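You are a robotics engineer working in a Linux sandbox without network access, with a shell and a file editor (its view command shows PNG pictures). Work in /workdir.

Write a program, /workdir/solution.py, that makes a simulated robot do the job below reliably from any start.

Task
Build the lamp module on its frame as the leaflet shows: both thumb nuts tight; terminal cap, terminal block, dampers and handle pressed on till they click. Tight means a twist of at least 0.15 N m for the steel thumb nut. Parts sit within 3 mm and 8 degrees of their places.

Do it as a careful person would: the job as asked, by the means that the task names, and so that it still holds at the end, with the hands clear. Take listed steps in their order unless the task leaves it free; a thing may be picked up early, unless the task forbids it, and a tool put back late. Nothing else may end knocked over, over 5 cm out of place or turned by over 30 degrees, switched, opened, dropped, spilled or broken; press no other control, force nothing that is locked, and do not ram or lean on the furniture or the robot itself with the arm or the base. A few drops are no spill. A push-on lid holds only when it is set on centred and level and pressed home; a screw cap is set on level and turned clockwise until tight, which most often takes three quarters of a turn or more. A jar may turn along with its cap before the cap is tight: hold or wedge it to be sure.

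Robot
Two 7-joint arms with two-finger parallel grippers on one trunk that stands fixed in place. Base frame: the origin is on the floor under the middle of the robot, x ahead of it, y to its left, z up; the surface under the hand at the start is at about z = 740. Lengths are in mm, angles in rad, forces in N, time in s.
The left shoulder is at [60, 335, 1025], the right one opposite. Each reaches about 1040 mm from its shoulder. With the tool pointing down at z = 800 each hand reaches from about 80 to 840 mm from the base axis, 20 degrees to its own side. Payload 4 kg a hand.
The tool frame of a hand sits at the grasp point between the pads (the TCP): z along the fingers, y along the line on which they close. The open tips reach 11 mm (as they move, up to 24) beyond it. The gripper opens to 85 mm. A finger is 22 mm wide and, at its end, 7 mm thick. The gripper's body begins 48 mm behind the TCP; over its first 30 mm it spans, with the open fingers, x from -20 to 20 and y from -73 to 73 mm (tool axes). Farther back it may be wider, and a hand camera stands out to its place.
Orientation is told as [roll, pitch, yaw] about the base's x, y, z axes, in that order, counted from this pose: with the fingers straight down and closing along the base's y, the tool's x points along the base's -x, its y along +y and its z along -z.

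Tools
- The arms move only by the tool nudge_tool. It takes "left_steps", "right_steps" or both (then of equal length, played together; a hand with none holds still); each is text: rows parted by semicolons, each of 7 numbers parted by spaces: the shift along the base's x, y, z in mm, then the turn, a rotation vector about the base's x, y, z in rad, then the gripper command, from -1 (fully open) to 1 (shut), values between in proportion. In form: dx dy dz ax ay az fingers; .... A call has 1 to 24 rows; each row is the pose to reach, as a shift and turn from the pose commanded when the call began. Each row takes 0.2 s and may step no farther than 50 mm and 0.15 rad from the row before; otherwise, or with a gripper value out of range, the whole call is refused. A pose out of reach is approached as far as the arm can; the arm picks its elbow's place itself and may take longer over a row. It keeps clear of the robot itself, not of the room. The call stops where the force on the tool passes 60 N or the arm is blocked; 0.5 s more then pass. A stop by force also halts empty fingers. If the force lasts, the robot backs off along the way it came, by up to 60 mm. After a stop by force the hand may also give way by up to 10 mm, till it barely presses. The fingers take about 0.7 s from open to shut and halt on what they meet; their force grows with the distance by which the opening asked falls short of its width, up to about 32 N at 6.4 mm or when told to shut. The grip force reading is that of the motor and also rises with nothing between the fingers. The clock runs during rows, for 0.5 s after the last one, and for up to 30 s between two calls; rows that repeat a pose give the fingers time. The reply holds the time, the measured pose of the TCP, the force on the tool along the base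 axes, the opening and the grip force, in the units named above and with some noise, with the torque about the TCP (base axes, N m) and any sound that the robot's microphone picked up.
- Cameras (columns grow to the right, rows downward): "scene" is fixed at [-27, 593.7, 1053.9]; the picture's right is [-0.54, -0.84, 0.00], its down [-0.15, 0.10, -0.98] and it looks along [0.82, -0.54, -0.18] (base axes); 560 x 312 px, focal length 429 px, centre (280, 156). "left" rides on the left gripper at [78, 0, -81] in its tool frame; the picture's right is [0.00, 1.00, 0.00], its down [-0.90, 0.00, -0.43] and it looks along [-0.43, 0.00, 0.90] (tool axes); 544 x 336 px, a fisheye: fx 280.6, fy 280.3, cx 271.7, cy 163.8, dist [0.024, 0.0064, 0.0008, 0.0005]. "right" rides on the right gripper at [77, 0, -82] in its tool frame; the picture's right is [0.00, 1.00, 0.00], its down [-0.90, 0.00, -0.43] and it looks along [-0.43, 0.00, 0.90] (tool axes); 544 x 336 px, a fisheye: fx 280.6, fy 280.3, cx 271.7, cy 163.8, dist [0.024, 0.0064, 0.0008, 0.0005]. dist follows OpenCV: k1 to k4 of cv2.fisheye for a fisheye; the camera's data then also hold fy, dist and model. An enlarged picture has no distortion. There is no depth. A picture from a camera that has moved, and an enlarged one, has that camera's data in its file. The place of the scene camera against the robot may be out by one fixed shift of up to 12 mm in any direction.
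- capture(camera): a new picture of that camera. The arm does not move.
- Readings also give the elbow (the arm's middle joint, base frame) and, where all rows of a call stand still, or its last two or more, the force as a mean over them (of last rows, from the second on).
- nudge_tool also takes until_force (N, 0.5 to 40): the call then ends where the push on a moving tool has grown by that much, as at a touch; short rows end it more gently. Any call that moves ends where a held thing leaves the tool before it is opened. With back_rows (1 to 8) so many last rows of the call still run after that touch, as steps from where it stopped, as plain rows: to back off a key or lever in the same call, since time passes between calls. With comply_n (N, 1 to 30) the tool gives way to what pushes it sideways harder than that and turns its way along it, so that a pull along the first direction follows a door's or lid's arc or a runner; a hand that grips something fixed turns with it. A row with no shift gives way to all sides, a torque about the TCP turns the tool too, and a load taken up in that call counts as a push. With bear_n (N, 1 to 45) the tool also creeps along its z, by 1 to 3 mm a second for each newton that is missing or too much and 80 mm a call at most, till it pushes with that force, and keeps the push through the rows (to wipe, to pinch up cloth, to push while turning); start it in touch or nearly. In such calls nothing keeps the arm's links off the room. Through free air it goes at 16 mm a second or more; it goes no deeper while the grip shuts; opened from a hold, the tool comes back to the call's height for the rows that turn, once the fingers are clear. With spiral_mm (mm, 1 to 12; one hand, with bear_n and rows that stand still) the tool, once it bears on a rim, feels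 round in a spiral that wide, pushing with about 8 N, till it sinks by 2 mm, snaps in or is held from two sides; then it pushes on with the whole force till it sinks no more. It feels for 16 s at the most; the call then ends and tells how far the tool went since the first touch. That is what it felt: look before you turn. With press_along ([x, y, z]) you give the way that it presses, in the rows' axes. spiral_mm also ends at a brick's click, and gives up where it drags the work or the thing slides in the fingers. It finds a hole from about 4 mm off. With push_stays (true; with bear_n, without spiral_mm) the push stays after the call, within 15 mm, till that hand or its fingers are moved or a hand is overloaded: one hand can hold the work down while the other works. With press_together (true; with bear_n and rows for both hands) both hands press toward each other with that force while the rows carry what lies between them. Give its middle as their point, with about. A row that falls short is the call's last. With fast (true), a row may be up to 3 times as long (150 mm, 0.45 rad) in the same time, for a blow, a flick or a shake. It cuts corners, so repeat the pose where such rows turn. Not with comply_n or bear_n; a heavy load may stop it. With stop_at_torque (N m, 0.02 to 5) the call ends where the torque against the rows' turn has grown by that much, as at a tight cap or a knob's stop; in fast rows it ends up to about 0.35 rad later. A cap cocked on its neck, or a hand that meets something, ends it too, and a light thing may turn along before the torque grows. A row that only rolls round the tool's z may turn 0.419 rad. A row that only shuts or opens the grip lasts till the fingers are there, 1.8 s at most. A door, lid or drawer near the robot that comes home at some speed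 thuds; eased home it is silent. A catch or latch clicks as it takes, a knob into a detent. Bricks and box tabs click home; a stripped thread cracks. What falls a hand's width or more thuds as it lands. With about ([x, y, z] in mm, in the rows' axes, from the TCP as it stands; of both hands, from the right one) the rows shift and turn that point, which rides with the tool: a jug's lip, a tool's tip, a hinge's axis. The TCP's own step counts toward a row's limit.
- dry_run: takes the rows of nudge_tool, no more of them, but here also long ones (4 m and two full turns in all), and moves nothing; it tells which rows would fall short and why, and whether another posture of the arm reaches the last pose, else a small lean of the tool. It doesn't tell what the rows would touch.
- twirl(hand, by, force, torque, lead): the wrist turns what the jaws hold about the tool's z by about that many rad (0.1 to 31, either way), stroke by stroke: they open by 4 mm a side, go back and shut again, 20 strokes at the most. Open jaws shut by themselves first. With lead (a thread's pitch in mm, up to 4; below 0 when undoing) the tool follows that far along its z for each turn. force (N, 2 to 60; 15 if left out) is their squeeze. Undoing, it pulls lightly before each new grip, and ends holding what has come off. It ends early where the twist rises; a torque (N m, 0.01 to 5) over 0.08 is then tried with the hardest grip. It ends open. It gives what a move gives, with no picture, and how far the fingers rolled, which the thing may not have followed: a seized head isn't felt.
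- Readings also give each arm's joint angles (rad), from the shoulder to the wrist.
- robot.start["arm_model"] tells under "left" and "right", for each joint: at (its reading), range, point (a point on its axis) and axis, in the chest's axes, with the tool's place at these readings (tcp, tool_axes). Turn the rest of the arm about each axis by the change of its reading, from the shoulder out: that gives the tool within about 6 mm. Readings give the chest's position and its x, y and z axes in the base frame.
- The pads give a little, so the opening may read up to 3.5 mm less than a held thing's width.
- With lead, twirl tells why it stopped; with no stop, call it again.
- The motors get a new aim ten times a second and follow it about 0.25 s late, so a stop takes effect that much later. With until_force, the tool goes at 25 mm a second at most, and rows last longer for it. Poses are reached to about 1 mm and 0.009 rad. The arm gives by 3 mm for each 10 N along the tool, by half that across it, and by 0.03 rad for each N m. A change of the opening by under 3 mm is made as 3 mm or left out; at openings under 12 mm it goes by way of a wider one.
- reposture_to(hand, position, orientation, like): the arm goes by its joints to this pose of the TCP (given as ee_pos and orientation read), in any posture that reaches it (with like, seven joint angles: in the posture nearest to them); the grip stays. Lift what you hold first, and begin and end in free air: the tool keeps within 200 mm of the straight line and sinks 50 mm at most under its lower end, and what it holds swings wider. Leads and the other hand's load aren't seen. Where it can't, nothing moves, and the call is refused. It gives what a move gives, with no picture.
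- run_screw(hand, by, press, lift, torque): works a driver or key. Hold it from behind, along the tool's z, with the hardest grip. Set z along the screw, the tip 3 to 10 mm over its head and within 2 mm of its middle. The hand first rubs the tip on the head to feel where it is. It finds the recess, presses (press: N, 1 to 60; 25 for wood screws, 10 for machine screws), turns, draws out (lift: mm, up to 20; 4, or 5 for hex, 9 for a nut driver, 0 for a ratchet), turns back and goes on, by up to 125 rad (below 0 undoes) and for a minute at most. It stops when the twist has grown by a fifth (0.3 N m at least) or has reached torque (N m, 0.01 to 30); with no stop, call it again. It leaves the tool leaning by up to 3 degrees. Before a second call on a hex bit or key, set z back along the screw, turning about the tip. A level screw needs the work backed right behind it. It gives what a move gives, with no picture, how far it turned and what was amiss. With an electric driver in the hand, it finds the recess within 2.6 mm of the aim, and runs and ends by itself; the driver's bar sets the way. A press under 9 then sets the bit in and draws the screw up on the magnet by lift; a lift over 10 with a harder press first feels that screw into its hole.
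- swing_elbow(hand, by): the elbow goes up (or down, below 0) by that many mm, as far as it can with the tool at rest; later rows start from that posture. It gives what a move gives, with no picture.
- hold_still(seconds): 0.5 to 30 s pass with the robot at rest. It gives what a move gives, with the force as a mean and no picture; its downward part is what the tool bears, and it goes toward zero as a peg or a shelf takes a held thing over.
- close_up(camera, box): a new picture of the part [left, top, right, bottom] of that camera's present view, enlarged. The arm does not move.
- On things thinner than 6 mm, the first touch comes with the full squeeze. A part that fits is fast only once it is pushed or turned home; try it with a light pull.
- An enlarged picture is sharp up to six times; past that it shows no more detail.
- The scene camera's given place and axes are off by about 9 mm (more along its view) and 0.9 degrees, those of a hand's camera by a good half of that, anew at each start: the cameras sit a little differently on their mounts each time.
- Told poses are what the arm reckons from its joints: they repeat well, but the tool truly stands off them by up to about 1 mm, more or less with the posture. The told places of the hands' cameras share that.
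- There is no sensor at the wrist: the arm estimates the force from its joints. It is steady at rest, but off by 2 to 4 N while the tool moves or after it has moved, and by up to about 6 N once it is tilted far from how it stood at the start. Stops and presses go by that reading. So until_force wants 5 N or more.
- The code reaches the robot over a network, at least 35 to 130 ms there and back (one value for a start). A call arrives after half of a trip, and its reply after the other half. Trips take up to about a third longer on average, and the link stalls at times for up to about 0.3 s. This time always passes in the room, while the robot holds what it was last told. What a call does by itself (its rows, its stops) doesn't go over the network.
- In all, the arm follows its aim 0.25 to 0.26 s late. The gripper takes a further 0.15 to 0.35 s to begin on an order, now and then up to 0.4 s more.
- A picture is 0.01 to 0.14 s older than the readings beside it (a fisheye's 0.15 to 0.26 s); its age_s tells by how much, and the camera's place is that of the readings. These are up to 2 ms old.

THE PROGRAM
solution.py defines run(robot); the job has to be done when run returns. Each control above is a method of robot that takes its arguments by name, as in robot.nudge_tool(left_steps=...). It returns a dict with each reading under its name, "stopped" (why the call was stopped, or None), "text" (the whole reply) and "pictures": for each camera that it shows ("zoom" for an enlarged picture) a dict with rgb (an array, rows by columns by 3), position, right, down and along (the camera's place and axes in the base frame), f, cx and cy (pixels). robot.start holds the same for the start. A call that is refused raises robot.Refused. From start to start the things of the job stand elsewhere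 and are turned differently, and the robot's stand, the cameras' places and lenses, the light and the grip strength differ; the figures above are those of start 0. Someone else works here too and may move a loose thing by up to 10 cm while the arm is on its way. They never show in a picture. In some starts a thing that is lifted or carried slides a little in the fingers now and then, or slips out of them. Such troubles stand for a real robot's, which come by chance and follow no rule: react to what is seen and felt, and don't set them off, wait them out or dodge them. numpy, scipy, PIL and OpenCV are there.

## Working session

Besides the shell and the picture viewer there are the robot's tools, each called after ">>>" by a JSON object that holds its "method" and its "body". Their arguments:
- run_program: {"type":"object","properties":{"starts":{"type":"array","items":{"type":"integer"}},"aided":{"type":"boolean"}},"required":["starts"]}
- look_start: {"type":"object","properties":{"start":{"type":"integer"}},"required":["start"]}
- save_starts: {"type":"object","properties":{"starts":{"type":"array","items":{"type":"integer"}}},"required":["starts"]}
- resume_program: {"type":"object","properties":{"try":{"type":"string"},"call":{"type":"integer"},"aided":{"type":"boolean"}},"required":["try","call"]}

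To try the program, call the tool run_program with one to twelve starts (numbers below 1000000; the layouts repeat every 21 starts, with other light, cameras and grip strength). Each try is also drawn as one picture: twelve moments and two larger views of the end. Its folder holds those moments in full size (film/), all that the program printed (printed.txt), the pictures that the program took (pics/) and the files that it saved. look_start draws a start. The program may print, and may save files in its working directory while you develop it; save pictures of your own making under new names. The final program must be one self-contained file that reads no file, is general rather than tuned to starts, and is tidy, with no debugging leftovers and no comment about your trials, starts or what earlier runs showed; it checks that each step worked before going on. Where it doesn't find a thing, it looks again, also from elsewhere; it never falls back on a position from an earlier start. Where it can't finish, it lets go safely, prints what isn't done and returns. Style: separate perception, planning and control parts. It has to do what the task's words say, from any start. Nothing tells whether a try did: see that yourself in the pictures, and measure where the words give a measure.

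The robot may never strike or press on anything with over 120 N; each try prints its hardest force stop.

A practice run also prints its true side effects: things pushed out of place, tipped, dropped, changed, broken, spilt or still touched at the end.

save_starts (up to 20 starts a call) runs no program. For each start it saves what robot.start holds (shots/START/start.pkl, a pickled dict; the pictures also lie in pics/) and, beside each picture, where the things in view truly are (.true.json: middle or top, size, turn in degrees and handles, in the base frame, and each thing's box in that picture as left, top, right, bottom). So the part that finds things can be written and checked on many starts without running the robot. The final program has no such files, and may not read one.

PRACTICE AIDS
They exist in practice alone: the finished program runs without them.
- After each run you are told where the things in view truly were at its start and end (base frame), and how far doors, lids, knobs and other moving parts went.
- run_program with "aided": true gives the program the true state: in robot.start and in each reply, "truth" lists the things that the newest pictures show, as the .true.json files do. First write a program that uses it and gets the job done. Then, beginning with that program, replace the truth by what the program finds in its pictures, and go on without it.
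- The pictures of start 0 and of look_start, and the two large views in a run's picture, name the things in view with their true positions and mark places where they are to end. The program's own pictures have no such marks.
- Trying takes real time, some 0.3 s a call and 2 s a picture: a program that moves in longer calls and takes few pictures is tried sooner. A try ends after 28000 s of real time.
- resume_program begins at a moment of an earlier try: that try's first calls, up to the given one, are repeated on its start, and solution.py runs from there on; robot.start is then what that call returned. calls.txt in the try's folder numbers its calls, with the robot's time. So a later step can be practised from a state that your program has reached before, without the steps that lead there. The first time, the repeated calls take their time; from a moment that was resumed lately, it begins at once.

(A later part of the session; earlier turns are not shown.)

View /workdir/runs/027_start83/film.png

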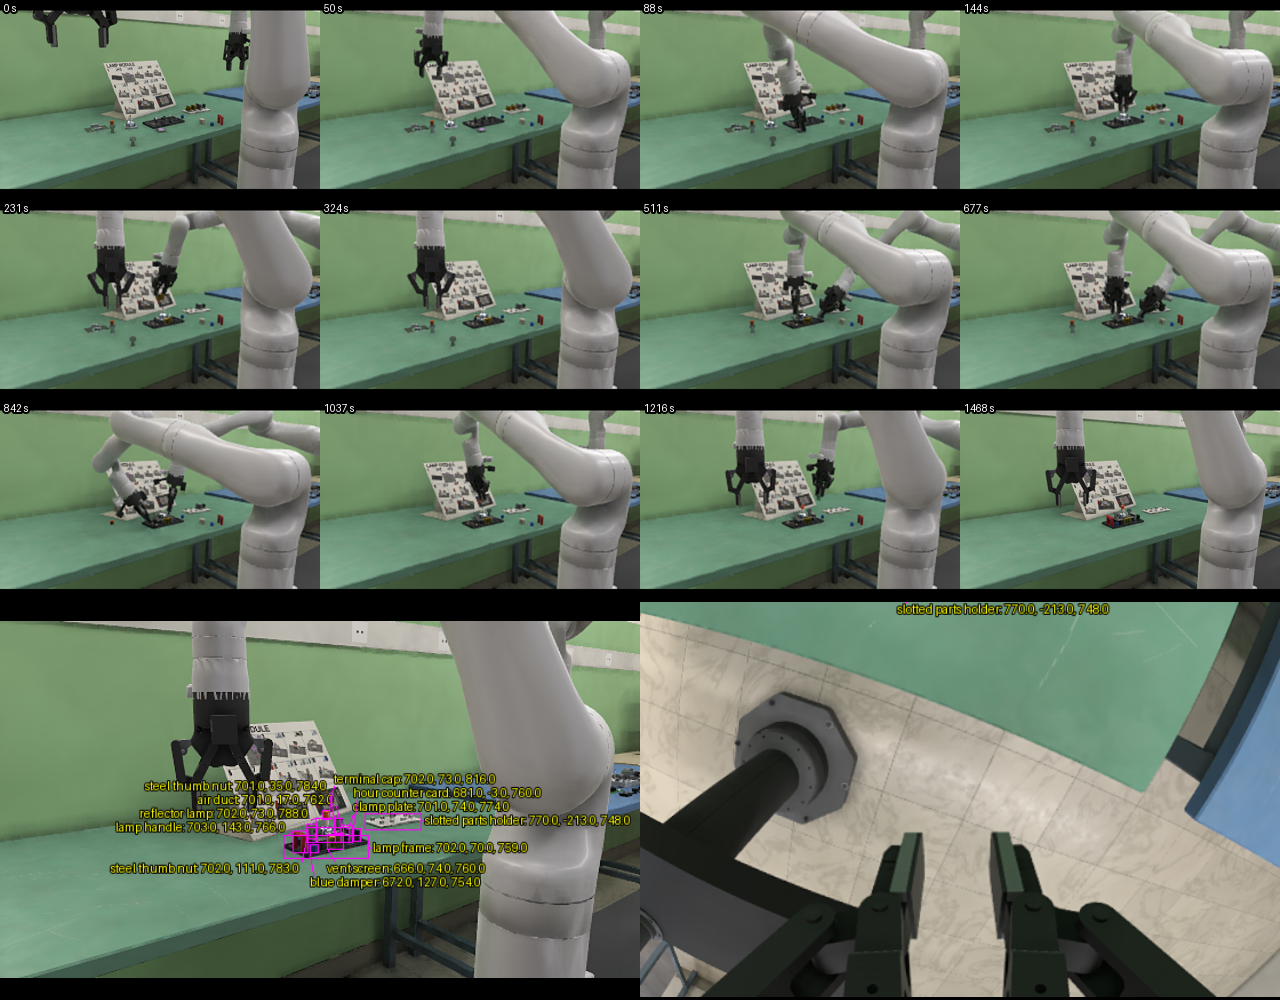

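```bash
cd /workdir && awk '/^MOUNT.*screen/{p=1} /^MOUNT.*plate/{p=0} p' runs/027_start83/log.txt | cut -c1-230
```

```text
MOUNT #107 t=148 vent screen (0.00 -35.50 6.00 | 0.000 0.000 0.000)
  BRING #107 t=148 vent screen (0.00 -35.50 6.00 | 0.000 0.000 0.000)
  GRIP #107 t=148 vent screen(773.28 -192.67 748.42 | 0.000 -0.001 -0.067) plan[right w40 tip[ 0.  -2.  19.5] lean0.36 c3.0]
      fit@112 screen (772.81 -193.01 747.99 | -0.001 -0.002 -0.073) d=[-0.47 -0.34 -0.42] turn=[ 0.002 -0.001 -0.006] s=0.80
      fit@117 screen (773.03 -193.10 747.79 | -0.001 -0.003 -0.074) d=[ 0.14 -0.08 -0.2 ] turn=[ 0.001 -0.002  0.   ] s=0.77
    load #117 (-5.10 0.14 41.35 | 0.350 -0.002 1.560)
  INSERT #117 t=166 right (0.00 -35.50 6.00 | 0.000 0.000 0.000) (0.00 -35.50 6.00 | 0.000 -0.000 0.000)
      fit@122 screen (664.44 72.20 840.35 | -0.001 -0.004 -1.604) d=[-0.22  0.14 -0.25] turn=[-0.     0.001  0.001] s=0.71
      fit@122 screen (664.29 72.23 839.43 | -0.004 -0.005 -1.604) d=[-0.36  0.17 -1.17] turn=[ 0.001 -0.003  0.001] s=0.73
    load #122 (-5.39 0.01 41.51 | 0.351 -0.002 1.559)
      fit@123 frame (699.74 71.90 740.11 | -0.001 -0.001 -1.600) d=[-0.02  0.42  0.11] turn=[ 0.001 -0.001 -0.002] s=0.65
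      fit@127 screen (664.36 72.64 759.95 | -0.003 -0.003 -1.604) d=[-0.03 -0.07 -0.17] turn=[-0.002 -0.001  0.001] s=0.69
      fit@127 screen (663.79 72.70 759.95 | 0.019 -0.005 -1.605) d=[-0.6  -0.01 -0.17] turn=[-0.    0.02 -0.  ] s=0.68
    load #127 (-5.48 0.08 41.66 | 0.350 -0.005 1.548)
      fit@128 frame (699.93 71.83 739.78 | -0.001 -0.001 -1.600) d=[ 0.19 -0.07 -0.22] turn=[ 0.001 -0.001 -0.   ] s=0.65
    line_up [-0.33 -0.14  0.42] -> [-0.03 -0.14 -0.18] [-0.001  0.001  0.003] in 3
      #132 t=190.1 r nudge {'until_force': 8} pos=[654.7, 73.3, 795.6] yaw=3.105 F=[-0.7, -2.1, -0.9] T=[0.22, -0.16, 0.1] gap=40.0 ["stopped in row 12 (right hand): the force on the tool changed by as much as was asked; the comma
      fit@135 screen (664.62 72.29 759.90 | 0.003 0.005 -1.602) d=[-0.05 -0.06 -0.17] turn=[-0.003 -0.     0.001] s=0.72
      fit@135 screen (664.07 72.38 759.96 | 0.024 0.001 -1.604) d=[-0.6   0.03 -0.11] turn=[ 0.001  0.021 -0.   ] s=0.71
    load #135 (-5.50 0.08 41.66 | 0.351 -0.006 1.543)
      fit@136 frame (699.91 71.73 739.67 | -0.001 -0.000 -1.600) d=[-0.02 -0.1  -0.33] turn=[ 0.    -0.001 -0.   ] s=0.65
    line_up [ 0.4  -0.03  0.64] -> [-0.    0.17  0.04] [-0.001  0.     0.002] in 2
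      #139 t=203.1 r nudge {'until_force': 8} pos=[654.4, 73.0, 787.2] yaw=3.105 F=[-0.2, -1.6, 0.5] T=[0.21, 0.1, 0.2] gap=40.0 ["stopped in row 23 (right hand): the force on the tool changed by as much as was asked; the commande
      fit@143 frame (699.93 71.87 740.05 | -0.001 -0.001 -1.601) d=[0.02 0.14 0.05] turn=[ 0.001 -0.001 -0.   ] s=0.64
      fit@144 screen (664.43 72.98 745.58 | -0.006 -0.002 -1.603) d=[-0.01  0.06 -0.28] turn=[ 0.001 -0.005 -0.003] s=0.66
  IN_SEAT #144 vent screen (-0.05 -0.01 -0.44 | 0.002 -0.005 -0.003)
    entered? True [ 0.06 -0.44  0.01]
MOUNT #144 t=207 vent screen (0.00 35.50 6.00 | 0.000 0.000 0.000)
  BRING #144 t=207 vent screen (0.00 35.50 6.00 | 0.000 0.000 0.000)
  GRIP #144 t=207 vent screen(776.48 -158.07 748.59 | 0.000 0.000 -0.066) plan[right w40 tip[-0.   8.  22.5] lean0.45 c3.4]
      fit@149 screen (775.50 -158.04 747.98 | -0.000 -0.002 -0.073) d=[-0.99  0.03 -0.61] turn=[ 0.002 -0.001 -0.007] s=0.78
      fit@154 screen (775.42 -158.04 747.78 | -0.001 -0.004 -0.073) d=[ 0.21 -0.03 -0.21] turn=[ 0.002 -0.001  0.004] s=0.71
    load #154 (-17.59 0.21 39.60 | 0.433 -0.000 1.573)
  INSERT #154 t=224 right (0.00 35.50 6.00 | 0.000 0.000 0.000) (0.00 35.50 6.00 | -0.000 -0.000 0.000)
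      fit@159 screen (735.87 71.22 840.02 | -0.000 -0.007 -1.597) d=[-0.16  0.28 -0.22] turn=[0.002 0.001 0.   ] s=0.75
      fit@159 screen (735.74 71.24 839.08 | -0.004 -0.007 -1.597) d=[-0.29  0.3  -1.16] turn=[ 0.002 -0.002  0.   ] s=0.77
    load #159 (-17.83 -0.07 39.72 | 0.434 0.001 1.581)
      fit@160 frame (700.26 71.84 739.97 | 0.001 -0.001 -1.600) d=[ 0.33 -0.03 -0.03] turn=[0.001 0.001 0.001] s=0.67
      fit@164 screen (736.29 70.66 760.13 | -0.005 0.004 -1.595) d=[-0.08 -0.04 -0.24] turn=[-0.002 -0.     0.   ] s=0.67
      fit@164 screen (736.21 70.68 759.30 | -0.009 0.003 -1.596) d=[-0.16 -0.02 -1.08] turn=[-0.001 -0.004  0.   ] s=0.70
    load #164 (-18.02 -0.02 39.91 | 0.434 -0.000 1.573)
      fit@165 frame (700.35 71.94 739.86 | 0.000 -0.001 -1.599) d=[ 0.09  0.1  -0.14] turn=[0.001 0.    0.   ] s=0.66
    line_up [0.04 0.01 0.37] -> [0.04 0.01 0.37] [ 0.004  0.005 -0.004] in 0
      #166 t=242.5 r nudge {'until_force': 8} pos=[734.1, 70.6, 797.2] yaw=3.114 F=[-1.7, -1.5, -1.5] T=[0.13, -0.33, 0.07] gap=40.0 ["stopped in row 14 (right hand): the force on the tool changed by as much as was asked; the comm
      fit@169 screen (736.24 70.89 760.59 | 0.002 -0.000 -1.604) d=[-0.08 -0.06 -0.22] turn=[-0.003 -0.     0.   ] s=0.69
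      fit@169 screen (736.14 70.89 759.83 | -0.000 0.000 -1.604) d=[-0.18 -0.06 -0.98] turn=[-0.003 -0.003  0.   ] s=0.70
    load #169 (-18.00 -0.00 39.89 | 0.434 -0.001 1.570)
      fit@170 frame (700.41 71.37 739.76 | 0.000 0.000 -1.599) d=[ 0.06 -0.56 -0.24] turn=[-0.     0.     0.001] s=0.63
    line_up [0.19 0.73 1.19] -> [ 0.09  0.03 -0.31] [0.006 0.003 0.004] in 3
      #174 t=255.3 r nudge {'until_force': 8} pos=[734.5, 70.8, 798.6] yaw=3.107 F=[-0.8, -1.6, -1.6] T=[-0.01, -0.07, 0.16] gap=40.0 ["stopped in row 13 (right hand): the force on the tool changed by as much as was asked; the com
      fit@177 screen (736.21 69.63 759.78 | 0.003 -0.003 -1.596) d=[-0.1   0.   -0.24] turn=[ 0.  0. -0.] s=0.69
      fit@177 screen (736.11 69.63 758.93 | -0.000 -0.003 -1.596) d=[-0.2   0.   -1.08] turn=[-0.    -0.003 -0.001] s=0.71
    load #177 (-18.02 -0.07 39.90 | 0.435 0.002 1.583)
      fit@178 frame (700.59 71.44 739.89 | 0.001 -0.001 -1.598) d=[ 0.18  0.06 -0.11] turn=[0.001 0.001 0.   ] s=0.66
    line_up [ 0.61 -0.79 -0.15] -> [ 0.91  0.31 -0.35] [ 0.001  0.001 -0.005] in 3
      #182 t=267.9 r nudge {'until_force': 8} pos=[734.7, 70.7, 798.3] yaw=3.114 F=[-2.1, -1.2, -0.6] T=[0.11, -0.19, 0.08] gap=40.0 ["stopped in row 12 (right hand): the force on the tool changed by as much as was asked; the comm
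      fit@185 screen (736.73 70.75 760.78 | -0.002 0.001 -1.603) d=[-0.13 -0.03 -0.25] turn=[-0.002  0.001  0.   ] s=0.67
      fit@185 screen (736.64 70.75 759.87 | -0.006 0.002 -1.603) d=[-0.22 -0.03 -1.16] turn=[-0.003 -0.003 -0.   ] s=0.70
    load #185 (-18.05 -0.03 39.89 | 0.436 -0.001 1.572)
      fit@186 frame (700.32 71.65 739.84 | 0.001 -0.000 -1.598) d=[-0.26  0.22 -0.16] turn=[0.    0.001 0.   ] s=0.66
    line_up [-0.11  0.27  1.09] -> [-0.21  0.07 -0.31] [-0.003 -0.005 -0.004] in 1
      #188 t=277.1 r nudge {'until_force': 8} pos=[735.0, 71.1, 798.8] yaw=3.112 F=[-1.0, -1.5, -2.0] T=[0.14, -0.2, 0.07] gap=40.0 ["stopped in row 14 (right hand): the force on the tool changed by as much as was asked; the comma
      fit@191 screen (737.07 69.75 760.05 | -0.004 -0.001 -1.603) d=[-0.1  -0.01 -0.23] turn=[-0.001  0.001  0.   ] s=0.68
      fit@191 screen (736.99 69.76 759.21 | -0.008 -0.001 -1.603) d=[-0.18  0.   -1.07] turn=[-0.001 -0.004 -0.   ] s=0.69
    load #191 (-18.03 -0.05 39.89 | 0.435 0.001 1.578)
      fit@192 frame (700.60 71.40 739.95 | 0.001 -0.001 -1.597) d=[ 0.28 -0.25 -0.05] turn=[0.001 0.001 0.001] s=0.66
    line_up [0.42 0.26 0.1 ] -> [0.02 0.16 0.2 ] [-0.004 -0.004 -0.003] in 2
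      #195 t=288.2 r nudge {'until_force': 8} pos=[734.8, 70.2, 798.4] yaw=3.112 F=[-1.3, -2.0, -1.0] T=[0.17, -0.19, 0.0] gap=40.0 ["stopped in row 14 (right hand): the force on the tool changed by as much as was asked; the comma
      fit@198 screen (736.12 70.03 760.26 | 0.002 -0.003 -1.596) d=[-0.09 -0.01 -0.23] turn=[-0.     0.    -0.001] s=0.68
      fit@198 screen (736.01 70.03 759.40 | -0.001 -0.003 -1.596) d=[-0.2  -0.01 -1.09] turn=[-0.001 -0.003 -0.001] s=0.70
    load #198 (-18.02 -0.06 39.89 | 0.435 0.001 1.580)
      fit@199 frame (700.57 71.59 739.77 | 0.000 -0.001 -1.597) d=[-0.03  0.18 -0.23] turn=[ 0.001  0.    -0.001] s=0.66
    line_up [-0.17 -1.25  0.87] -> [ 0.13  0.35 -0.13] [-0.003 -0.002 -0.001] in 3
      #203 t=301.3 r nudge {'until_force': 8} pos=[735.7, 71.8, 799.8] yaw=3.112 F=[-1.6, -1.2, -0.3] T=[0.05, -0.19, 0.15] gap=40.0 ["stopped in row 14 (right hand): the force on the tool changed by as much as was asked; the comm
      fit@206 screen (736.04 69.98 759.21 | 0.002 0.007 -1.596) d=[-0.1   0.01 -0.24] turn=[ 0.     0.001 -0.001] s=0.67
      fit@206 screen (735.88 69.98 758.31 | -0.001 0.007 -1.596) d=[-0.25  0.02 -1.15] turn=[ 0.001 -0.002 -0.001] s=0.70
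    load #206 (-18.03 -0.08 39.89 | 0.435 0.002 1.582)
      fit@207 frame (700.63 71.64 739.70 | 0.001 -0.002 -1.597) d=[ 0.07  0.06 -0.3 ] turn=[0.002 0.001 0.   ] s=0.65
    line_up [ 0.55 -0.98 -0.17] -> [ 0.15 -0.18 -0.07] [-0.003 -0.002 -0.001] in 2
      #210 t=314.3 r nudge {'until_force': 8} pos=[734.2, 71.1, 790.2] yaw=3.112 F=[-1.2, -1.8, 0.3] T=[0.05, -0.09, 0.07] gap=40.0 ["stopped in row 23 (right hand): the force on the tool changed by as much as was asked; the comma
      fit@214 frame (700.47 71.45 740.08 | 0.000 -0.001 -1.597) d=[-0.17 -0.19  0.08] turn=[0.001 0.    0.   ] s=0.66
      fit@215 screen (735.48 70.90 745.28 | -0.004 -0.001 -1.597) d=[-0.48  0.38 -0.72] turn=[-0.    -0.004  0.   ] s=0.64
  IN_SEAT #215 vent screen (-0.37 -0.49 -0.79 | -0.000 -0.004 0.000)
    entered? True [ 0.61 -0.79  0.  ]
```

>>> {"method": "run_program", "body": {"starts": [84,85,86,87,88,89,90,91,92,93,94,96]}}

```text
start 84: the program ran to its end; ended at 1368 s after 719 calls; force stops 0; side effects: none; picture: runs/028_start84/film.png
truly, at the start (base frame, mm): lamp frame middle [716.0, 59.0, 759.0], turned -100.0 degrees; front glass middle [590.0, 194.0, 745.0], turned -60.0 degrees; vent screen middle [732.0, -183.0, 762.0], turned 7.0 degrees; vent screen middle [736.0, -218.0, 762.0], turned 7.0 degrees; reflector lamp middle [688.0, 227.0, 768.0], turned -103.0 degrees; clamp plate middle [792.0, 351.0, 747.0], turned -57.0 degrees; air duct middle [740.0, -256.0, 764.0], turned 7.0 degrees; hour counter card middle [745.0, -292.0, 762.0], turned 7.0 degrees; steel thumb nut middle [537.0, 168.0, 755.0], turned -117.0 degrees; blue damper middle [576.0, -91.0, 748.0], turned -83.0 degrees; steel thumb nut middle [712.0, 386.0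, 755.0], turned -94.0 degrees; blue damper middle [633.0, -126.0, 748.0], turned -124.0 degrees; terminal cap middle [845.0, 162.0, 748.0], turned -98.0 degrees; terminal block middle [803.0, -67.0, 752.0], turned -56.0 degrees; lamp handle middle [557.0, -155.0, 759.0], turned -74.0 degrees; slotted parts holder middle [738.0, -238.0, 748.0], turned -83.0 degrees
truly, at the end (base frame, mm): lamp frame middle [684.0, 54.0, 759.0], turned -100.0 degrees; front glass middle [684.0, 58.0, 751.0], turned -100.0 degrees; vent screen middle [720.0, 52.0, 760.0], turned -100.0 degrees; vent screen middle [649.0, 64.0, 760.0], turned -100.0 degrees; reflector lamp middle [684.0, 57.0, 788.0], turned -10.0 degrees; clamp plate middle [684.0, 59.0, 774.0], turned -100.0 degrees; air duct middle [675.0, 3.0, 762.0], turned -10.0 degrees; hour counter card middle [652.0, -14.0, 760.0], turned -9.0 degrees; steel thumb nut middle [691.0, 95.0, 783.0], turned 29.0 degrees; blue damper middle [663.0, 116.0, 754.0], turned -17.0 degrees; blue damper middle [724.0, 106.0, 754.0], turned -74.0 degrees; terminal cap middle [684.0, 58.0, 816.0], turned 178.0 degrees; lamp handle middle [696.0, 127.0, 766.0], turned -100.0 degrees; slotted parts holder middle [739.0, -238.0, 748.0], turned -83.0 degrees
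The lamp module is built.

start 85: the program ran to its end; ended at 1314 s after 699 calls; force stops 0; side effects: none; picture: runs/028_start85/film.png
truly, at the start (base frame, mm): lamp frame middle [693.0, 31.0, 759.0], turned -62.0 degrees; front glass middle [561.0, 85.0, 745.0], turned -117.0 degrees; vent screen middle [758.0, -179.0, 762.0], turned -2.0 degrees; vent screen middle [756.0, -214.0, 762.0], turned -2.0 degrees; reflector lamp middle [746.0, 177.0, 768.0], turned -105.0 degrees; clamp plate middle [790.0, 308.0, 747.0], turned -94.0 degrees; air duct middle [755.0, -252.0, 764.0], turned -2.0 degrees; hour counter card middle [754.0, -289.0, 762.0], turned -2.0 degrees; steel thumb nut middle [674.0, 297.0, 755.0], turned -85.0 degrees; blue damper middle [593.0, -114.0, 748.0], turned -104.0 degrees; steel thumb nut middle [592.0, 331.0, 755.0], turned -55.0 degrees; blue damper middle [565.0, -165.0, 748.0], turned -105.0 degrees; terminal cap middle [858.0, 118.0, 748.0], turned -70.0 degrees; terminal block middle [650.0, -136.0, 752.0], turned -90.0 degrees; lamp handle middle [665.0, -231.0, 759.0], turned -54.0 degrees; slotted parts holder middle [756.0, -234.0, 748.0], turned -92.0 degrees
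truly, at the end (base frame, mm): lamp frame middle [674.0, 40.0, 759.0], turned -81.0 degrees; front glass middle [673.0, 44.0, 751.0], turned -80.0 degrees; vent screen middle [709.0, 50.0, 760.0], turned -80.0 degrees; vent screen middle [638.0, 37.0, 760.0], turned -80.0 degrees; reflector lamp middle [673.0, 43.0, 788.0], turned -81.0 degrees; clamp plate middle [673.0, 44.0, 774.0], turned 99.0 degrees; air duct middle [682.0, -12.0, 762.0], turned 9.0 degrees; hour counter card middle [666.0, -35.0, 760.0], turned 10.0 degrees; steel thumb nut middle [667.0, 81.0, 783.0], turned 60.0 degrees; blue damper middle [634.0, 91.0, 754.0], turned -108.0 degrees; steel thumb nut middle [680.0, 6.0, 784.0], turned 94.0 degrees; blue damper middle [695.0, 102.0, 754.0], turned -139.0 degrees; terminal cap middle [673.0, 43.0, 816.0], turned -164.0 degrees; terminal block middle [706.0, -28.0, 758.0], turned -81.0 degrees; lamp handle middle [662.0, 112.0, 766.0], turned -81.0 degrees; slotted parts holder middle [755.0, -234.0, 748.0], turned -92.0 degrees
The lamp module is built.

start 86: the program ran to its end; ended at 1702 s after 938 calls; force stops 0; side effects: none; picture: runs/028_start86/film.png
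truly, at the start (base frame, mm): lamp frame middle [729.0, 22.0, 759.0], turned -98.0 degrees; front glass middle [621.0, 175.0, 745.0], turned -100.0 degrees; vent screen middle [748.0, -180.0, 762.0], turned -6.0 degrees; vent screen middle [744.0, -215.0, 762.0], turned -6.0 degrees; reflector lamp middle [605.0, 84.0, 768.0], turned -80.0 degrees; clamp plate middle [764.0, 310.0, 747.0], turned -111.0 degrees; air duct middle [741.0, -253.0, 764.0], turned -6.0 degrees; hour counter card middle [737.0, -289.0, 762.0], turned -6.0 degrees; steel thumb nut middle [644.0, 270.0, 755.0], turned -101.0 degrees; blue damper middle [543.0, -41.0, 748.0], turned -74.0 degrees; steel thumb nut middle [597.0, 374.0, 755.0], turned -67.0 degrees; blue damper middle [577.0, -93.0, 748.0], turned -108.0 degrees; terminal cap middle [689.0, 167.0, 748.0], turned -94.0 degrees; terminal block middle [621.0, -22.0, 752.0], turned -98.0 degrees; lamp handle middle [656.0, -195.0, 759.0], turned -66.0 degrees; slotted parts holder middle [742.0, -235.0, 748.0], turned -96.0 degrees
truly, at the end (base frame, mm): lamp frame middle [707.0, 37.0, 759.0], turned -92.0 degrees; front glass middle [707.0, 40.0, 751.0], turned -92.0 degrees; vent screen middle [742.0, 39.0, 760.0], turned -92.0 degrees; vent screen middle [672.0, 42.0, 760.0], turned -92.0 degrees; reflector lamp middle [707.0, 40.0, 788.0], turned -2.0 degrees; clamp plate middle [706.0, 41.0, 774.0], turned 88.0 degrees; air duct middle [705.0, -16.0, 762.0], turned -2.0 degrees; hour counter card middle [684.0, -35.0, 760.0], turned -2.0 degrees; steel thumb nut middle [708.0, 78.0, 783.0], turned 50.0 degrees; blue damper middle [678.0, 95.0, 754.0], turned 14.0 degrees; steel thumb nut middle [706.0, 2.0, 784.0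], turned -21.0 degrees; blue damper middle [740.0, 93.0, 754.0], turned 70.0 degrees; terminal cap middle [707.0, 40.0, 816.0], turned -82.0 degrees; terminal block middle [724.0, -36.0, 758.0], turned -92.0 degrees; lamp handle middle [709.0, 110.0, 766.0], turned -91.0 degrees; slotted parts holder middle [742.0, -235.0, 748.0], turned -96.0 degrees
Trouble: the fingers did not close on the thumb nut.
The lamp module is built.

start 87: the program ran to its end; ended at 1357 s after 712 calls; force stops 0; side effects: none; picture: runs/028_start87/film.png
truly, at the start (base frame, mm): lamp frame middle [682.0, 60.0, 759.0], turned -102.0 degrees; front glass middle [625.0, 231.0, 745.0], turned -62.0 degrees; vent screen middle [754.0, -183.0, 762.0], turned 13.0 degrees; vent screen middle [762.0, -217.0, 762.0], turned 13.0 degrees; reflector lamp middle [689.0, 198.0, 768.0], turned -92.0 degrees; clamp plate middle [713.0, 362.0, 747.0], turned -61.0 degrees; air duct middle [771.0, -254.0, 764.0], turned 13.0 degrees; hour counter card middle [779.0, -290.0, 762.0], turned 13.0 degrees; steel thumb nut middle [533.0, 267.0, 755.0], turned -69.0 degrees; blue damper middle [590.0, 6.0, 748.0], turned -70.0 degrees; steel thumb nut middle [629.0, 375.0, 755.0], turned -74.0 degrees; blue damper middle [545.0, -120.0, 748.0], turned -66.0 degrees; terminal cap middle [795.0, 149.0, 748.0], turned -104.0 degrees; terminal block middle [657.0, -76.0, 752.0], turned -109.0 degrees; lamp handle middle [628.0, -257.0, 759.0], turned -122.0 degrees; slotted parts holder middle [767.0, -236.0, 748.0], turned -77.0 degrees
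truly, at the end (base frame, mm): lamp frame middle [678.0, 44.0, 759.0], turned -96.0 degrees; front glass middle [678.0, 48.0, 751.0], turned -96.0 degrees; vent screen middle [643.0, 51.0, 760.0], turned -96.0 degrees; vent screen middle [714.0, 44.0, 760.0], turned 84.0 degrees; reflector lamp middle [679.0, 47.0, 788.0], turned -96.0 degrees; clamp plate middle [678.0, 48.0, 774.0], turned -96.0 degrees; air duct middle [673.0, -8.0, 762.0], turned 174.0 degrees; hour counter card middle [651.0, -26.0, 760.0], turned 175.0 degrees; steel thumb nut middle [682.0, 86.0, 783.0], turned 79.0 degrees; blue damper middle [653.0, 104.0, 754.0], turned 1.0 degrees; steel thumb nut middle [675.0, 10.0, 784.0], turned 68.0 degrees; blue damper middle [715.0, 98.0, 754.0], turned -55.0 degrees; terminal cap middle [679.0, 48.0, 816.0], turned 160.0 degrees; terminal block middle [691.0, -30.0, 758.0], turned -96.0 degrees; lamp handle middle [685.0, 117.0, 766.0], turned -96.0 degrees; slotted parts holder middle [767.0, -236.0, 748.0], turned -77.0 degrees
The lamp module is built.

start 88: the program ran to its end; ended at 1354 s after 735 calls; force stops 0; side effects: none; picture: runs/028_start88/film.png
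truly, at the start (base frame, mm): lamp frame middle [725.0, 67.0, 759.0], turned -72.0 degrees; front glass middle [561.0, 106.0, 745.0], turned -98.0 degrees; vent screen middle [762.0, -116.0, 762.0], turned -9.0 degrees; vent screen middle [756.0, -151.0, 762.0], turned -9.0 degrees; reflector lamp middle [716.0, 209.0, 768.0], turned -94.0 degrees; clamp plate middle [750.0, 319.0, 747.0], turned -71.0 degrees; air duct middle [750.0, -188.0, 764.0], turned -9.0 degrees; hour counter card middle [744.0, -225.0, 762.0], turned -9.0 degrees; steel thumb nut middle [567.0, 221.0, 755.0], turned -124.0 degrees; blue damper middle [614.0, -74.0, 748.0], turned -76.0 degrees; steel thumb nut middle [532.0, 314.0, 755.0], turned -88.0 degrees; blue damper middle [605.0, -198.0, 748.0], turned -106.0 degrees; terminal cap middle [836.0, 217.0, 748.0], turned -123.0 degrees; terminal block middle [556.0, -5.0, 752.0], turned -62.0 degrees; lamp handle middle [537.0, -139.0, 759.0], turned -58.0 degrees; slotted parts holder middle [753.0, -170.0, 748.0], turned -99.0 degrees
truly, at the end (base frame, mm): lamp frame middle [698.0, 47.0, 759.0], turned -89.0 degrees; front glass middle [698.0, 51.0, 751.0], turned -89.0 degrees; vent screen middle [734.0, 52.0, 760.0], turned -89.0 degrees; vent screen middle [662.0, 50.0, 760.0], turned -89.0 degrees; reflector lamp middle [698.0, 51.0, 788.0], turned 1.0 degrees; clamp plate middle [697.0, 51.0, 774.0], turned -89.0 degrees; air duct middle [699.0, -5.0, 762.0], turned 1.0 degrees; hour counter card middle [680.0, -26.0, 760.0], turned 1.0 degrees; steel thumb nut middle [699.0, 13.0, 784.0], turned 53.0 degrees; blue damper middle [666.0, 104.0, 754.0], turned 3.0 degrees; steel thumb nut middle [697.0, 89.0, 783.0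], turned 140.0 degrees; blue damper middle [728.0, 105.0, 754.0], turned -17.0 degrees; terminal cap middle [698.0, 51.0, 816.0], turned 147.0 degrees; terminal block middle [720.0, -25.0, 758.0], turned -89.0 degrees; lamp handle middle [697.0, 121.0, 766.0], turned -89.0 degrees; slotted parts holder middle [753.0, -171.0, 748.0], turned -99.0 degrees
The lamp module is built.

start 89: the program ran to its end; ended at 1391 s after 734 calls; force stops 0; side effects: none; picture: runs/028_start89/film.png
truly, at the start (base frame, mm): lamp frame middle [666.0, 55.0, 759.0], turned -118.0 degrees; front glass middle [664.0, 198.0, 745.0], turned -79.0 degrees; vent screen middle [769.0, -154.0, 762.0], turned -3.0 degrees; vent screen middle [767.0, -189.0, 762.0], turned -3.0 degrees; reflector lamp middle [829.0, 104.0, 768.0], turned -108.0 degrees; clamp plate middle [810.0, 317.0, 747.0], turned -99.0 degrees; air duct middle [765.0, -227.0, 764.0], turned -3.0 degrees; hour counter card middle [763.0, -264.0, 762.0], turned -3.0 degrees; steel thumb nut middle [568.0, 271.0, 755.0], turned -127.0 degrees; blue damper middle [574.0, -122.0, 748.0], turned -91.0 degrees; steel thumb nut middle [550.0, 322.0, 755.0], turned -127.0 degrees; blue damper middle [545.0, -45.0, 748.0], turned -105.0 degrees; terminal cap middle [740.0, 235.0, 748.0], turned -91.0 degrees; terminal block middle [791.0, -56.0, 752.0], turned -121.0 degrees; lamp handle middle [637.0, -215.0, 759.0], turned -96.0 degrees; slotted parts holder middle [766.0, -209.0, 748.0], turned -93.0 degrees
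truly, at the end (base frame, mm): lamp frame middle [660.0, 49.0, 759.0], turned -101.0 degrees; front glass middle [661.0, 52.0, 751.0], turned -101.0 degrees; vent screen middle [696.0, 46.0, 760.0], turned -100.0 degrees; vent screen middle [626.0, 59.0, 760.0], turned -101.0 degrees; reflector lamp middle [661.0, 52.0, 788.0], turned -101.0 degrees; clamp plate middle [661.0, 53.0, 774.0], turned 79.0 degrees; air duct middle [650.0, -3.0, 762.0], turned -11.0 degrees; hour counter card middle [628.0, -19.0, 760.0], turned -11.0 degrees; steel thumb nut middle [668.0, 90.0, 783.0], turned 18.0 degrees; blue damper middle [701.0, 100.0, 754.0], turned 33.0 degrees; steel thumb nut middle [654.0, 15.0, 784.0], turned 56.0 degrees; blue damper middle [640.0, 111.0, 754.0], turned -26.0 degrees; terminal cap middle [661.0, 52.0, 816.0], turned -102.0 degrees; lamp handle middle [674.0, 121.0, 766.0], turned -101.0 degrees; slotted parts holder middle [766.0, -209.0, 748.0], turned -93.0 degrees
The lamp module is built.

start 90: the program ran to its end; ended at 1396 s after 702 calls; force stops 0; side effects: none; picture: runs/028_start90/film.png
truly, at the start (base frame, mm): lamp frame middle [707.0, 63.0, 759.0], turned -63.0 degrees; front glass middle [550.0, 134.0, 745.0], turned -107.0 degrees; vent screen middle [753.0, -89.0, 762.0], turned 0.0 degrees; vent screen middle [753.0, -124.0, 762.0], turned 0.0 degrees; reflector lamp middle [683.0, 212.0, 768.0], turned -81.0 degrees; clamp plate middle [708.0, 368.0, 747.0], turned -57.0 degrees; air duct middle [753.0, -162.0, 764.0], turned 0.0 degrees; hour counter card middle [753.0, -199.0, 762.0], turned 0.0 degrees; steel thumb nut middle [696.0, 275.0, 755.0], turned -76.0 degrees; blue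 damper middle [647.0, -127.0, 748.0], turned -70.0 degrees; steel thumb nut middle [542.0, 246.0, 755.0], turned -115.0 degrees; blue damper middle [671.0, -73.0, 748.0], turned -68.0 degrees; terminal cap middle [792.0, 198.0, 748.0], turned -80.0 degrees; terminal block middle [573.0, -33.0, 752.0], turned -98.0 degrees; lamp handle middle [560.0, -201.0, 759.0], turned -105.0 degrees; slotted parts holder middle [753.0, -144.0, 748.0], turned -90.0 degrees
truly, at the end (base frame, mm): lamp frame middle [674.0, 56.0, 759.0], turned -80.0 degrees; front glass middle [674.0, 59.0, 751.0], turned -80.0 degrees; vent screen middle [708.0, 66.0, 760.0], turned -80.0 degrees; vent screen middle [638.0, 54.0, 760.0], turned -80.0 degrees; reflector lamp middle [673.0, 59.0, 788.0], turned -80.0 degrees; clamp plate middle [673.0, 60.0, 774.0], turned -80.0 degrees; air duct middle [683.0, 5.0, 762.0], turned 10.0 degrees; hour counter card middle [667.0, -19.0, 760.0], turned 10.0 degrees; steel thumb nut middle [680.0, 22.0, 784.0], turned -3.0 degrees; blue damper middle [694.0, 118.0, 754.0], turned -134.0 degrees; steel thumb nut middle [667.0, 97.0, 783.0], turned 48.0 degrees; blue damper middle [633.0, 107.0, 754.0], turned -73.0 degrees; terminal cap middle [673.0, 59.0, 816.0], turned -145.0 degrees; terminal block middle [707.0, -12.0, 758.0], turned -80.0 degrees; lamp handle middle [661.0, 129.0, 766.0], turned -80.0 degrees; slotted parts holder middle [752.0, -144.0, 748.0], turned -90.0 degrees
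The lamp module is built.

start 91: the program ran to its end; ended at 1349 s after 714 calls; force stops 0; side effects: none; picture: runs/028_start91/film.png
truly, at the start (base frame, mm): lamp frame middle [699.0, 52.0, 759.0], turned -122.0 degrees; front glass middle [551.0, 143.0, 745.0], turned -101.0 degrees; vent screen middle [798.0, -175.0, 762.0], turned -25.0 degrees; vent screen middle [783.0, -207.0, 762.0], turned -25.0 degrees; reflector lamp middle [714.0, 229.0, 768.0], turned -94.0 degrees; clamp plate middle [769.0, 358.0, 747.0], turned -109.0 degrees; air duct middle [767.0, -241.0, 764.0], turned -25.0 degrees; hour counter card middle [751.0, -275.0, 762.0], turned -25.0 degrees; steel thumb nut middle [555.0, 216.0, 755.0], turned -89.0 degrees; blue damper middle [547.0, -113.0, 748.0], turned -103.0 degrees; steel thumb nut middle [559.0, 280.0, 755.0], turned -108.0 degrees; blue damper middle [654.0, -82.0, 748.0], turned -83.0 degrees; terminal cap middle [847.0, 103.0, 748.0], turned -110.0 degrees; terminal block middle [723.0, -90.0, 752.0], turned -71.0 degrees; lamp handle middle [600.0, -192.0, 759.0], turned -112.0 degrees
truly, at the end (base frame, mm): lamp frame middle [666.0, 47.0, 759.0], turned -103.0 degrees; front glass middle [667.0, 50.0, 751.0], turned -103.0 degrees; reflector lamp middle [667.0, 50.0, 788.0], turned -103.0 degrees; clamp plate middle [666.0, 51.0, 774.0], turned 77.0 degrees; air duct middle [654.0, -4.0, 762.0], turned -13.0 degrees; hour counter card middle [631.0, -20.0, 760.0], turned -13.0 degrees; steel thumb nut middle [658.0, 13.0, 784.0], turned -30.0 degrees; blue damper middle [648.0, 110.0, 754.0], turned -25.0 degrees; steel thumb nut middle [675.0, 87.0, 783.0], turned 63.0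 degrees; blue damper middle [709.0, 96.0, 754.0], turned 24.0 degrees; terminal cap middle [667.0, 50.0, 816.0], turned 179.0 degrees; terminal block middle [670.0, -28.0, 758.0], turned -101.0 degrees; lamp handle middle [682.0, 118.0, 766.0], turned -103.0 degrees; slotted parts holder middle [774.0, -225.0, 748.0], turned -115.0 degrees
The lamp module is built.

start 92: the program ran to its end; ended at 1566 s after 858 calls; force stops 0; side effects: none; picture: runs/028_start92/film.png
truly, at the start (base frame, mm): lamp frame middle [741.0, 73.0, 759.0], turned -114.0 degrees; front glass middle [586.0, 152.0, 745.0], turned -120.0 degrees; vent screen middle [742.0, -170.0, 762.0], turned 1.0 degrees; vent screen middle [743.0, -205.0, 762.0], turned 1.0 degrees; reflector lamp middle [702.0, 220.0, 768.0], turned -108.0 degrees; clamp plate middle [750.0, 363.0, 747.0], turned -99.0 degrees; air duct middle [744.0, -243.0, 764.0], turned 1.0 degrees; hour counter card middle [745.0, -280.0, 762.0], turned 1.0 degrees; steel thumb nut middle [551.0, 271.0, 755.0], turned -114.0 degrees; blue damper middle [522.0, -3.0, 748.0], turned -75.0 degrees; steel thumb nut middle [684.0, 385.0, 755.0], turned -84.0 degrees; blue damper middle [631.0, -126.0, 748.0], turned -121.0 degrees; terminal cap middle [803.0, 265.0, 748.0], turned -127.0 degrees; terminal block middle [630.0, -33.0, 752.0], turned -67.0 degrees; lamp handle middle [628.0, -192.0, 759.0], turned -86.0 degrees; slotted parts holder middle [744.0, -225.0, 748.0], turned -89.0 degrees
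truly, at the end (base frame, mm): lamp frame middle [709.0, 74.0, 759.0], turned -95.0 degrees; front glass middle [710.0, 78.0, 751.0], turned 175.0 degrees; vent screen middle [745.0, 74.0, 760.0], turned -95.0 degrees; vent screen middle [674.0, 80.0, 760.0], turned -95.0 degrees; reflector lamp middle [710.0, 77.0, 788.0], turned -5.0 degrees; clamp plate middle [709.0, 78.0, 774.0], turned 85.0 degrees; air duct middle [705.0, 22.0, 762.0], turned -5.0 degrees; hour counter card middle [683.0, 3.0, 760.0], turned -5.0 degrees; steel thumb nut middle [713.0, 115.0, 783.0], turned 36.0 degrees; blue damper middle [684.0, 134.0, 754.0], turned -5.0 degrees; steel thumb nut middle [706.0, 39.0, 784.0], turned 111.0 degrees; blue damper middle [745.0, 128.0, 754.0], turned -67.0 degrees; terminal cap middle [710.0, 77.0, 816.0], turned 153.0 degrees; terminal block middle [723.0, 0.0, 758.0], turned -95.0 degrees; lamp handle middle [716.0, 147.0, 766.0], turned -95.0 degrees; slotted parts holder middle [743.0, -225.0, 748.0], turned -89.0 degrees
Trouble: the left hand was stopped: stopped in row 5 (left hand): the held thing left the tool; the commanded pose is now the measured one.
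The lamp module is built.

start 93: the program ran to its end; ended at 1538 s after 832 calls; force stops 0; side effects: none; picture: runs/028_start93/film.png
truly, at the start (base frame, mm): lamp frame middle [680.0, 38.0, 759.0], turned -63.0 degrees; front glass middle [548.0, 205.0, 745.0], turned -74.0 degrees; vent screen middle [742.0, -174.0, 762.0], turned 0.0 degrees; vent screen middle [742.0, -209.0, 762.0], turned 0.0 degrees; reflector lamp middle [744.0, 204.0, 768.0], turned -95.0 degrees; clamp plate middle [796.0, 357.0, 747.0], turned -108.0 degrees; air duct middle [741.0, -247.0, 764.0], turned 0.0 degrees; hour counter card middle [741.0, -284.0, 762.0], turned 0.0 degrees; steel thumb nut middle [579.0, 273.0, 755.0], turned -91.0 degrees; blue damper middle [563.0, -88.0, 748.0], turned -92.0 degrees; steel thumb nut middle [690.0, 338.0, 755.0], turned -68.0 degrees; blue damper middle [605.0, -196.0, 748.0], turned -82.0 degrees; terminal cap middle [822.0, 230.0, 748.0], turned -82.0 degrees; terminal block middle [676.0, -131.0, 752.0], turned -97.0 degrees; lamp handle middle [603.0, -256.0, 759.0], turned -96.0 degrees; slotted parts holder middle [742.0, -229.0, 748.0], turned -90.0 degrees
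truly, at the end (base frame, mm): lamp frame middle [666.0, 45.0, 759.0], turned -79.0 degrees; front glass middle [665.0, 48.0, 751.0], turned -79.0 degrees; vent screen middle [701.0, 55.0, 760.0], turned -79.0 degrees; vent screen middle [631.0, 42.0, 760.0], turned -79.0 degrees; reflector lamp middle [666.0, 48.0, 788.0], turned -79.0 degrees; clamp plate middle [665.0, 49.0, 774.0], turned 101.0 degrees; air duct middle [677.0, -6.0, 762.0], turned 11.0 degrees; hour counter card middle [661.0, -30.0, 760.0], turned 11.0 degrees; steel thumb nut middle [658.0, 85.0, 783.0], turned 98.0 degrees; blue damper middle [625.0, 95.0, 754.0], turned -5.0 degrees; steel thumb nut middle [673.0, 11.0, 784.0], turned 86.0 degrees; blue damper middle [686.0, 107.0, 754.0], turned -161.0 degrees; terminal cap middle [666.0, 48.0, 816.0], turned -141.0 degrees; terminal block middle [700.0, -23.0, 758.0], turned -79.0 degrees; lamp handle middle [652.0, 117.0, 766.0], turned -79.0 degrees; slotted parts holder middle [741.0, -229.0, 748.0], turned -90.0 degrees
Trouble: the terminal cap is not where it was.
The lamp module is built.

start 94: the program ran to its end; ended at 1561 s after 863 calls; force stops 0; side effects: none; picture: runs/028_start94/film.png
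truly, at the start (base frame, mm): lamp frame middle [668.0, 26.0, 759.0], turned -114.0 degrees; front glass middle [564.0, 192.0, 745.0], turned -63.0 degrees; vent screen middle [751.0, -125.0, 762.0], turned 24.0 degrees; vent screen middle [766.0, -156.0, 762.0], turned 24.0 degrees; reflector lamp middle [796.0, 173.0, 768.0], turned -102.0 degrees; clamp plate middle [707.0, 299.0, 747.0], turned -100.0 degrees; air duct middle [781.0, -191.0, 764.0], turned 24.0 degrees; hour counter card middle [797.0, -225.0, 762.0], turned 24.0 degrees; steel thumb nut middle [672.0, 153.0, 755.0], turned -99.0 degrees; blue damper middle [544.0, -29.0, 748.0], turned -65.0 degrees; steel thumb nut middle [606.0, 276.0, 755.0], turned -125.0 degrees; blue damper middle [558.0, -116.0, 748.0], turned -107.0 degrees; terminal cap middle [705.0, 205.0, 748.0], turned -82.0 degrees; terminal block middle [677.0, -128.0, 752.0], turned -94.0 degrees; lamp handle middle [651.0, -260.0, 759.0], turned -110.0 degrees
truly, at the end (base frame, mm): lamp frame middle [663.0, 21.0, 759.0], turned -95.0 degrees; front glass middle [663.0, 24.0, 751.0], turned -96.0 degrees; vent screen middle [628.0, 28.0, 760.0], turned 85.0 degrees; vent screen middle [699.0, 21.0, 760.0], turned 85.0 degrees; reflector lamp middle [663.0, 24.0, 788.0], turned -95.0 degrees; clamp plate middle [663.0, 25.0, 774.0], turned 85.0 degrees; air duct middle [658.0, -31.0, 762.0], turned 175.0 degrees; hour counter card middle [636.0, -49.0, 760.0], turned 175.0 degrees; steel thumb nut middle [660.0, -13.0, 784.0], turned -97.0 degrees; blue damper middle [638.0, 81.0, 754.0], turned 6.0 degrees; steel thumb nut middle [667.0, 63.0, 784.0], turned 96.0 degrees; blue damper middle [699.0, 76.0, 754.0],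 turned -98.0 degrees; terminal cap middle [663.0, 24.0, 816.0], turned -116.0 degrees; terminal block middle [676.0, -53.0, 758.0], turned -96.0 degrees; lamp handle middle [670.0, 94.0, 766.0], turned -96.0 degrees; slotted parts holder middle [774.0, -175.0, 748.0], turned -66.0 degrees
Trouble: the clamp plate is not where it was.
The lamp module is built.

start 96: the program ran to its end; ended at 1375 s after 756 calls; force stops 0; side effects: none; picture: runs/028_start96/film.png
truly, at the start (base frame, mm): lamp frame middle [677.0, 60.0, 759.0], turned -111.0 degrees; front glass middle [604.0, 202.0, 745.0], turned -100.0 degrees; vent screen middle [772.0, -178.0, 762.0], turned 2.0 degrees; vent screen middle [773.0, -213.0, 762.0], turned 2.0 degrees; reflector lamp middle [699.0, 223.0, 768.0], turned -101.0 degrees; clamp plate middle [730.0, 331.0, 747.0], turned -95.0 degrees; air duct middle [775.0, -251.0, 764.0], turned 2.0 degrees; hour counter card middle [776.0, -288.0, 762.0], turned 2.0 degrees; steel thumb nut middle [538.0, 238.0, 755.0], turned -89.0 degrees; blue damper middle [664.0, -168.0, 748.0], turned -120.0 degrees; steel thumb nut middle [596.0, 263.0, 755.0], turned -110.0 degrees; blue damper middle [566.0, -161.0, 748.0], turned -93.0 degrees; terminal cap middle [802.0, 240.0, 748.0], turned -121.0 degrees; terminal block middle [723.0, -110.0, 752.0], turned -77.0 degrees; lamp handle middle [550.0, -111.0, 759.0], turned -59.0 degrees; slotted parts holder middle [774.0, -233.0, 748.0], turned -88.0 degrees
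truly, at the end (base frame, mm): lamp frame middle [665.0, 54.0, 759.0], turned -99.0 degrees; front glass middle [666.0, 57.0, 751.0], turned -99.0 degrees; vent screen middle [700.0, 52.0, 760.0], turned -99.0 degrees; vent screen middle [630.0, 62.0, 760.0], turned -99.0 degrees; reflector lamp middle [665.0, 57.0, 788.0], turned -9.0 degrees; clamp plate middle [665.0, 58.0, 774.0], turned -99.0 degrees; air duct middle [657.0, 2.0, 762.0], turned -9.0 degrees; hour counter card middle [634.0, -15.0, 760.0], turned -9.0 degrees; steel thumb nut middle [671.0, 95.0, 783.0], turned 51.0 degrees; blue damper middle [704.0, 106.0, 754.0], turned -83.0 degrees; steel thumb nut middle [660.0, 20.0, 784.0], turned 113.0 degrees; blue damper middle [643.0, 115.0, 754.0], turned -56.0 degrees; terminal cap middle [665.0, 57.0, 816.0], turned 126.0 degrees; terminal block middle [674.0, -21.0, 758.0], turned -98.0 degrees; lamp handle middle [676.0, 126.0, 766.0], turned -98.0 degrees; slotted parts holder middle [774.0, -234.0, 748.0], turned -88.0 degrees
Trouble: the damper has not clicked.
The lamp module is built.
```

```bash
cd /workdir; python3 dev/sum.py 028_; for d in runs/028_start*; do echo -n "$(basename $d): "; grep -o "heard[^']*" $d/all.txt | sed 's/ at .*//; s/[0-9.]//g' | sort | uniq -c | tr '\n' ';' | cut -c1-200; echo; done
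```

```text
84 p20 p26 p21 damp:RETRY#650 p12 p19
85 scre:RETRY#153 p18 p18 p17 p19 p13
86 scre:RETRY#186 !nut#342(fingers did not close on thumb nut) p17 p16 card:RETRY#797 p25 p22 p19
87 glas:RETRY#98 p19 p28 p16 p28 p12
88 p20 duct#497 slid[-4.3 1.5 0.14] duct#502 slid[1.8 0.5 -0.06] duct#508 slid[0.5 1.2 -0.04] duct:RETRY#511 p21 damp:RETRY#622 p27 p16 p24
89 p28 duct:RETRY#504+ p14 damp:RETRY#620 p24 p22 p23
90 p24 p20 p16 p13 p14
91 p19 p19 damp:RETRY#595 p15 p24 p22
92 glas:RETRY#100 !lamp#117(left hand was stopped: stopped in row ) scre#305 slid[-1.6 3.2 -0.00] scre:RETRY#309+ p22 p18 p21 p31 p18
93 scre:RETRY#155 !cap#431(terminal cap is not where it was) p25 p18 damp:RETRY#710+ p22 p24 p20
94 scre#157 slid[-0.9 -0.3 0.04] scre:RETRY#162 scre#165 slid[-1.5 2.0 0.00]+ scre#173 slid[1.9 -1.6 -0.02]+++ scre#197 slid[-1.7 1.9 0.01]+ scre:RETRY#235 !plat#245(clamp plate is not where it was) p24 duct:RETRY#653 p13 p29 p14 p22
96 p14 bloc#499 slid[-0.1 1.8 0.00] p13 damp:RETRY#587 p24 pNONE !damp#658(damper has not clicked) p25 hand#725 slid[-0.5 4.1 0.00] p23
028_start84:       5 heard: snap;

028_start85:       5 heard: snap;

028_start86:       5 heard: snap;

028_start87:       5 heard: snap;

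028_start88:       5 heard: snap;

028_start89:       5 heard: snap;

028_start90:       5 heard: snap;

028_start91:       5 heard: snap;

028_start92:       5 heard: snap;

028_start93:       5 heard: snap;

028_start94:       5 heard: snap;

028_start96:       5 heard: snap;
```

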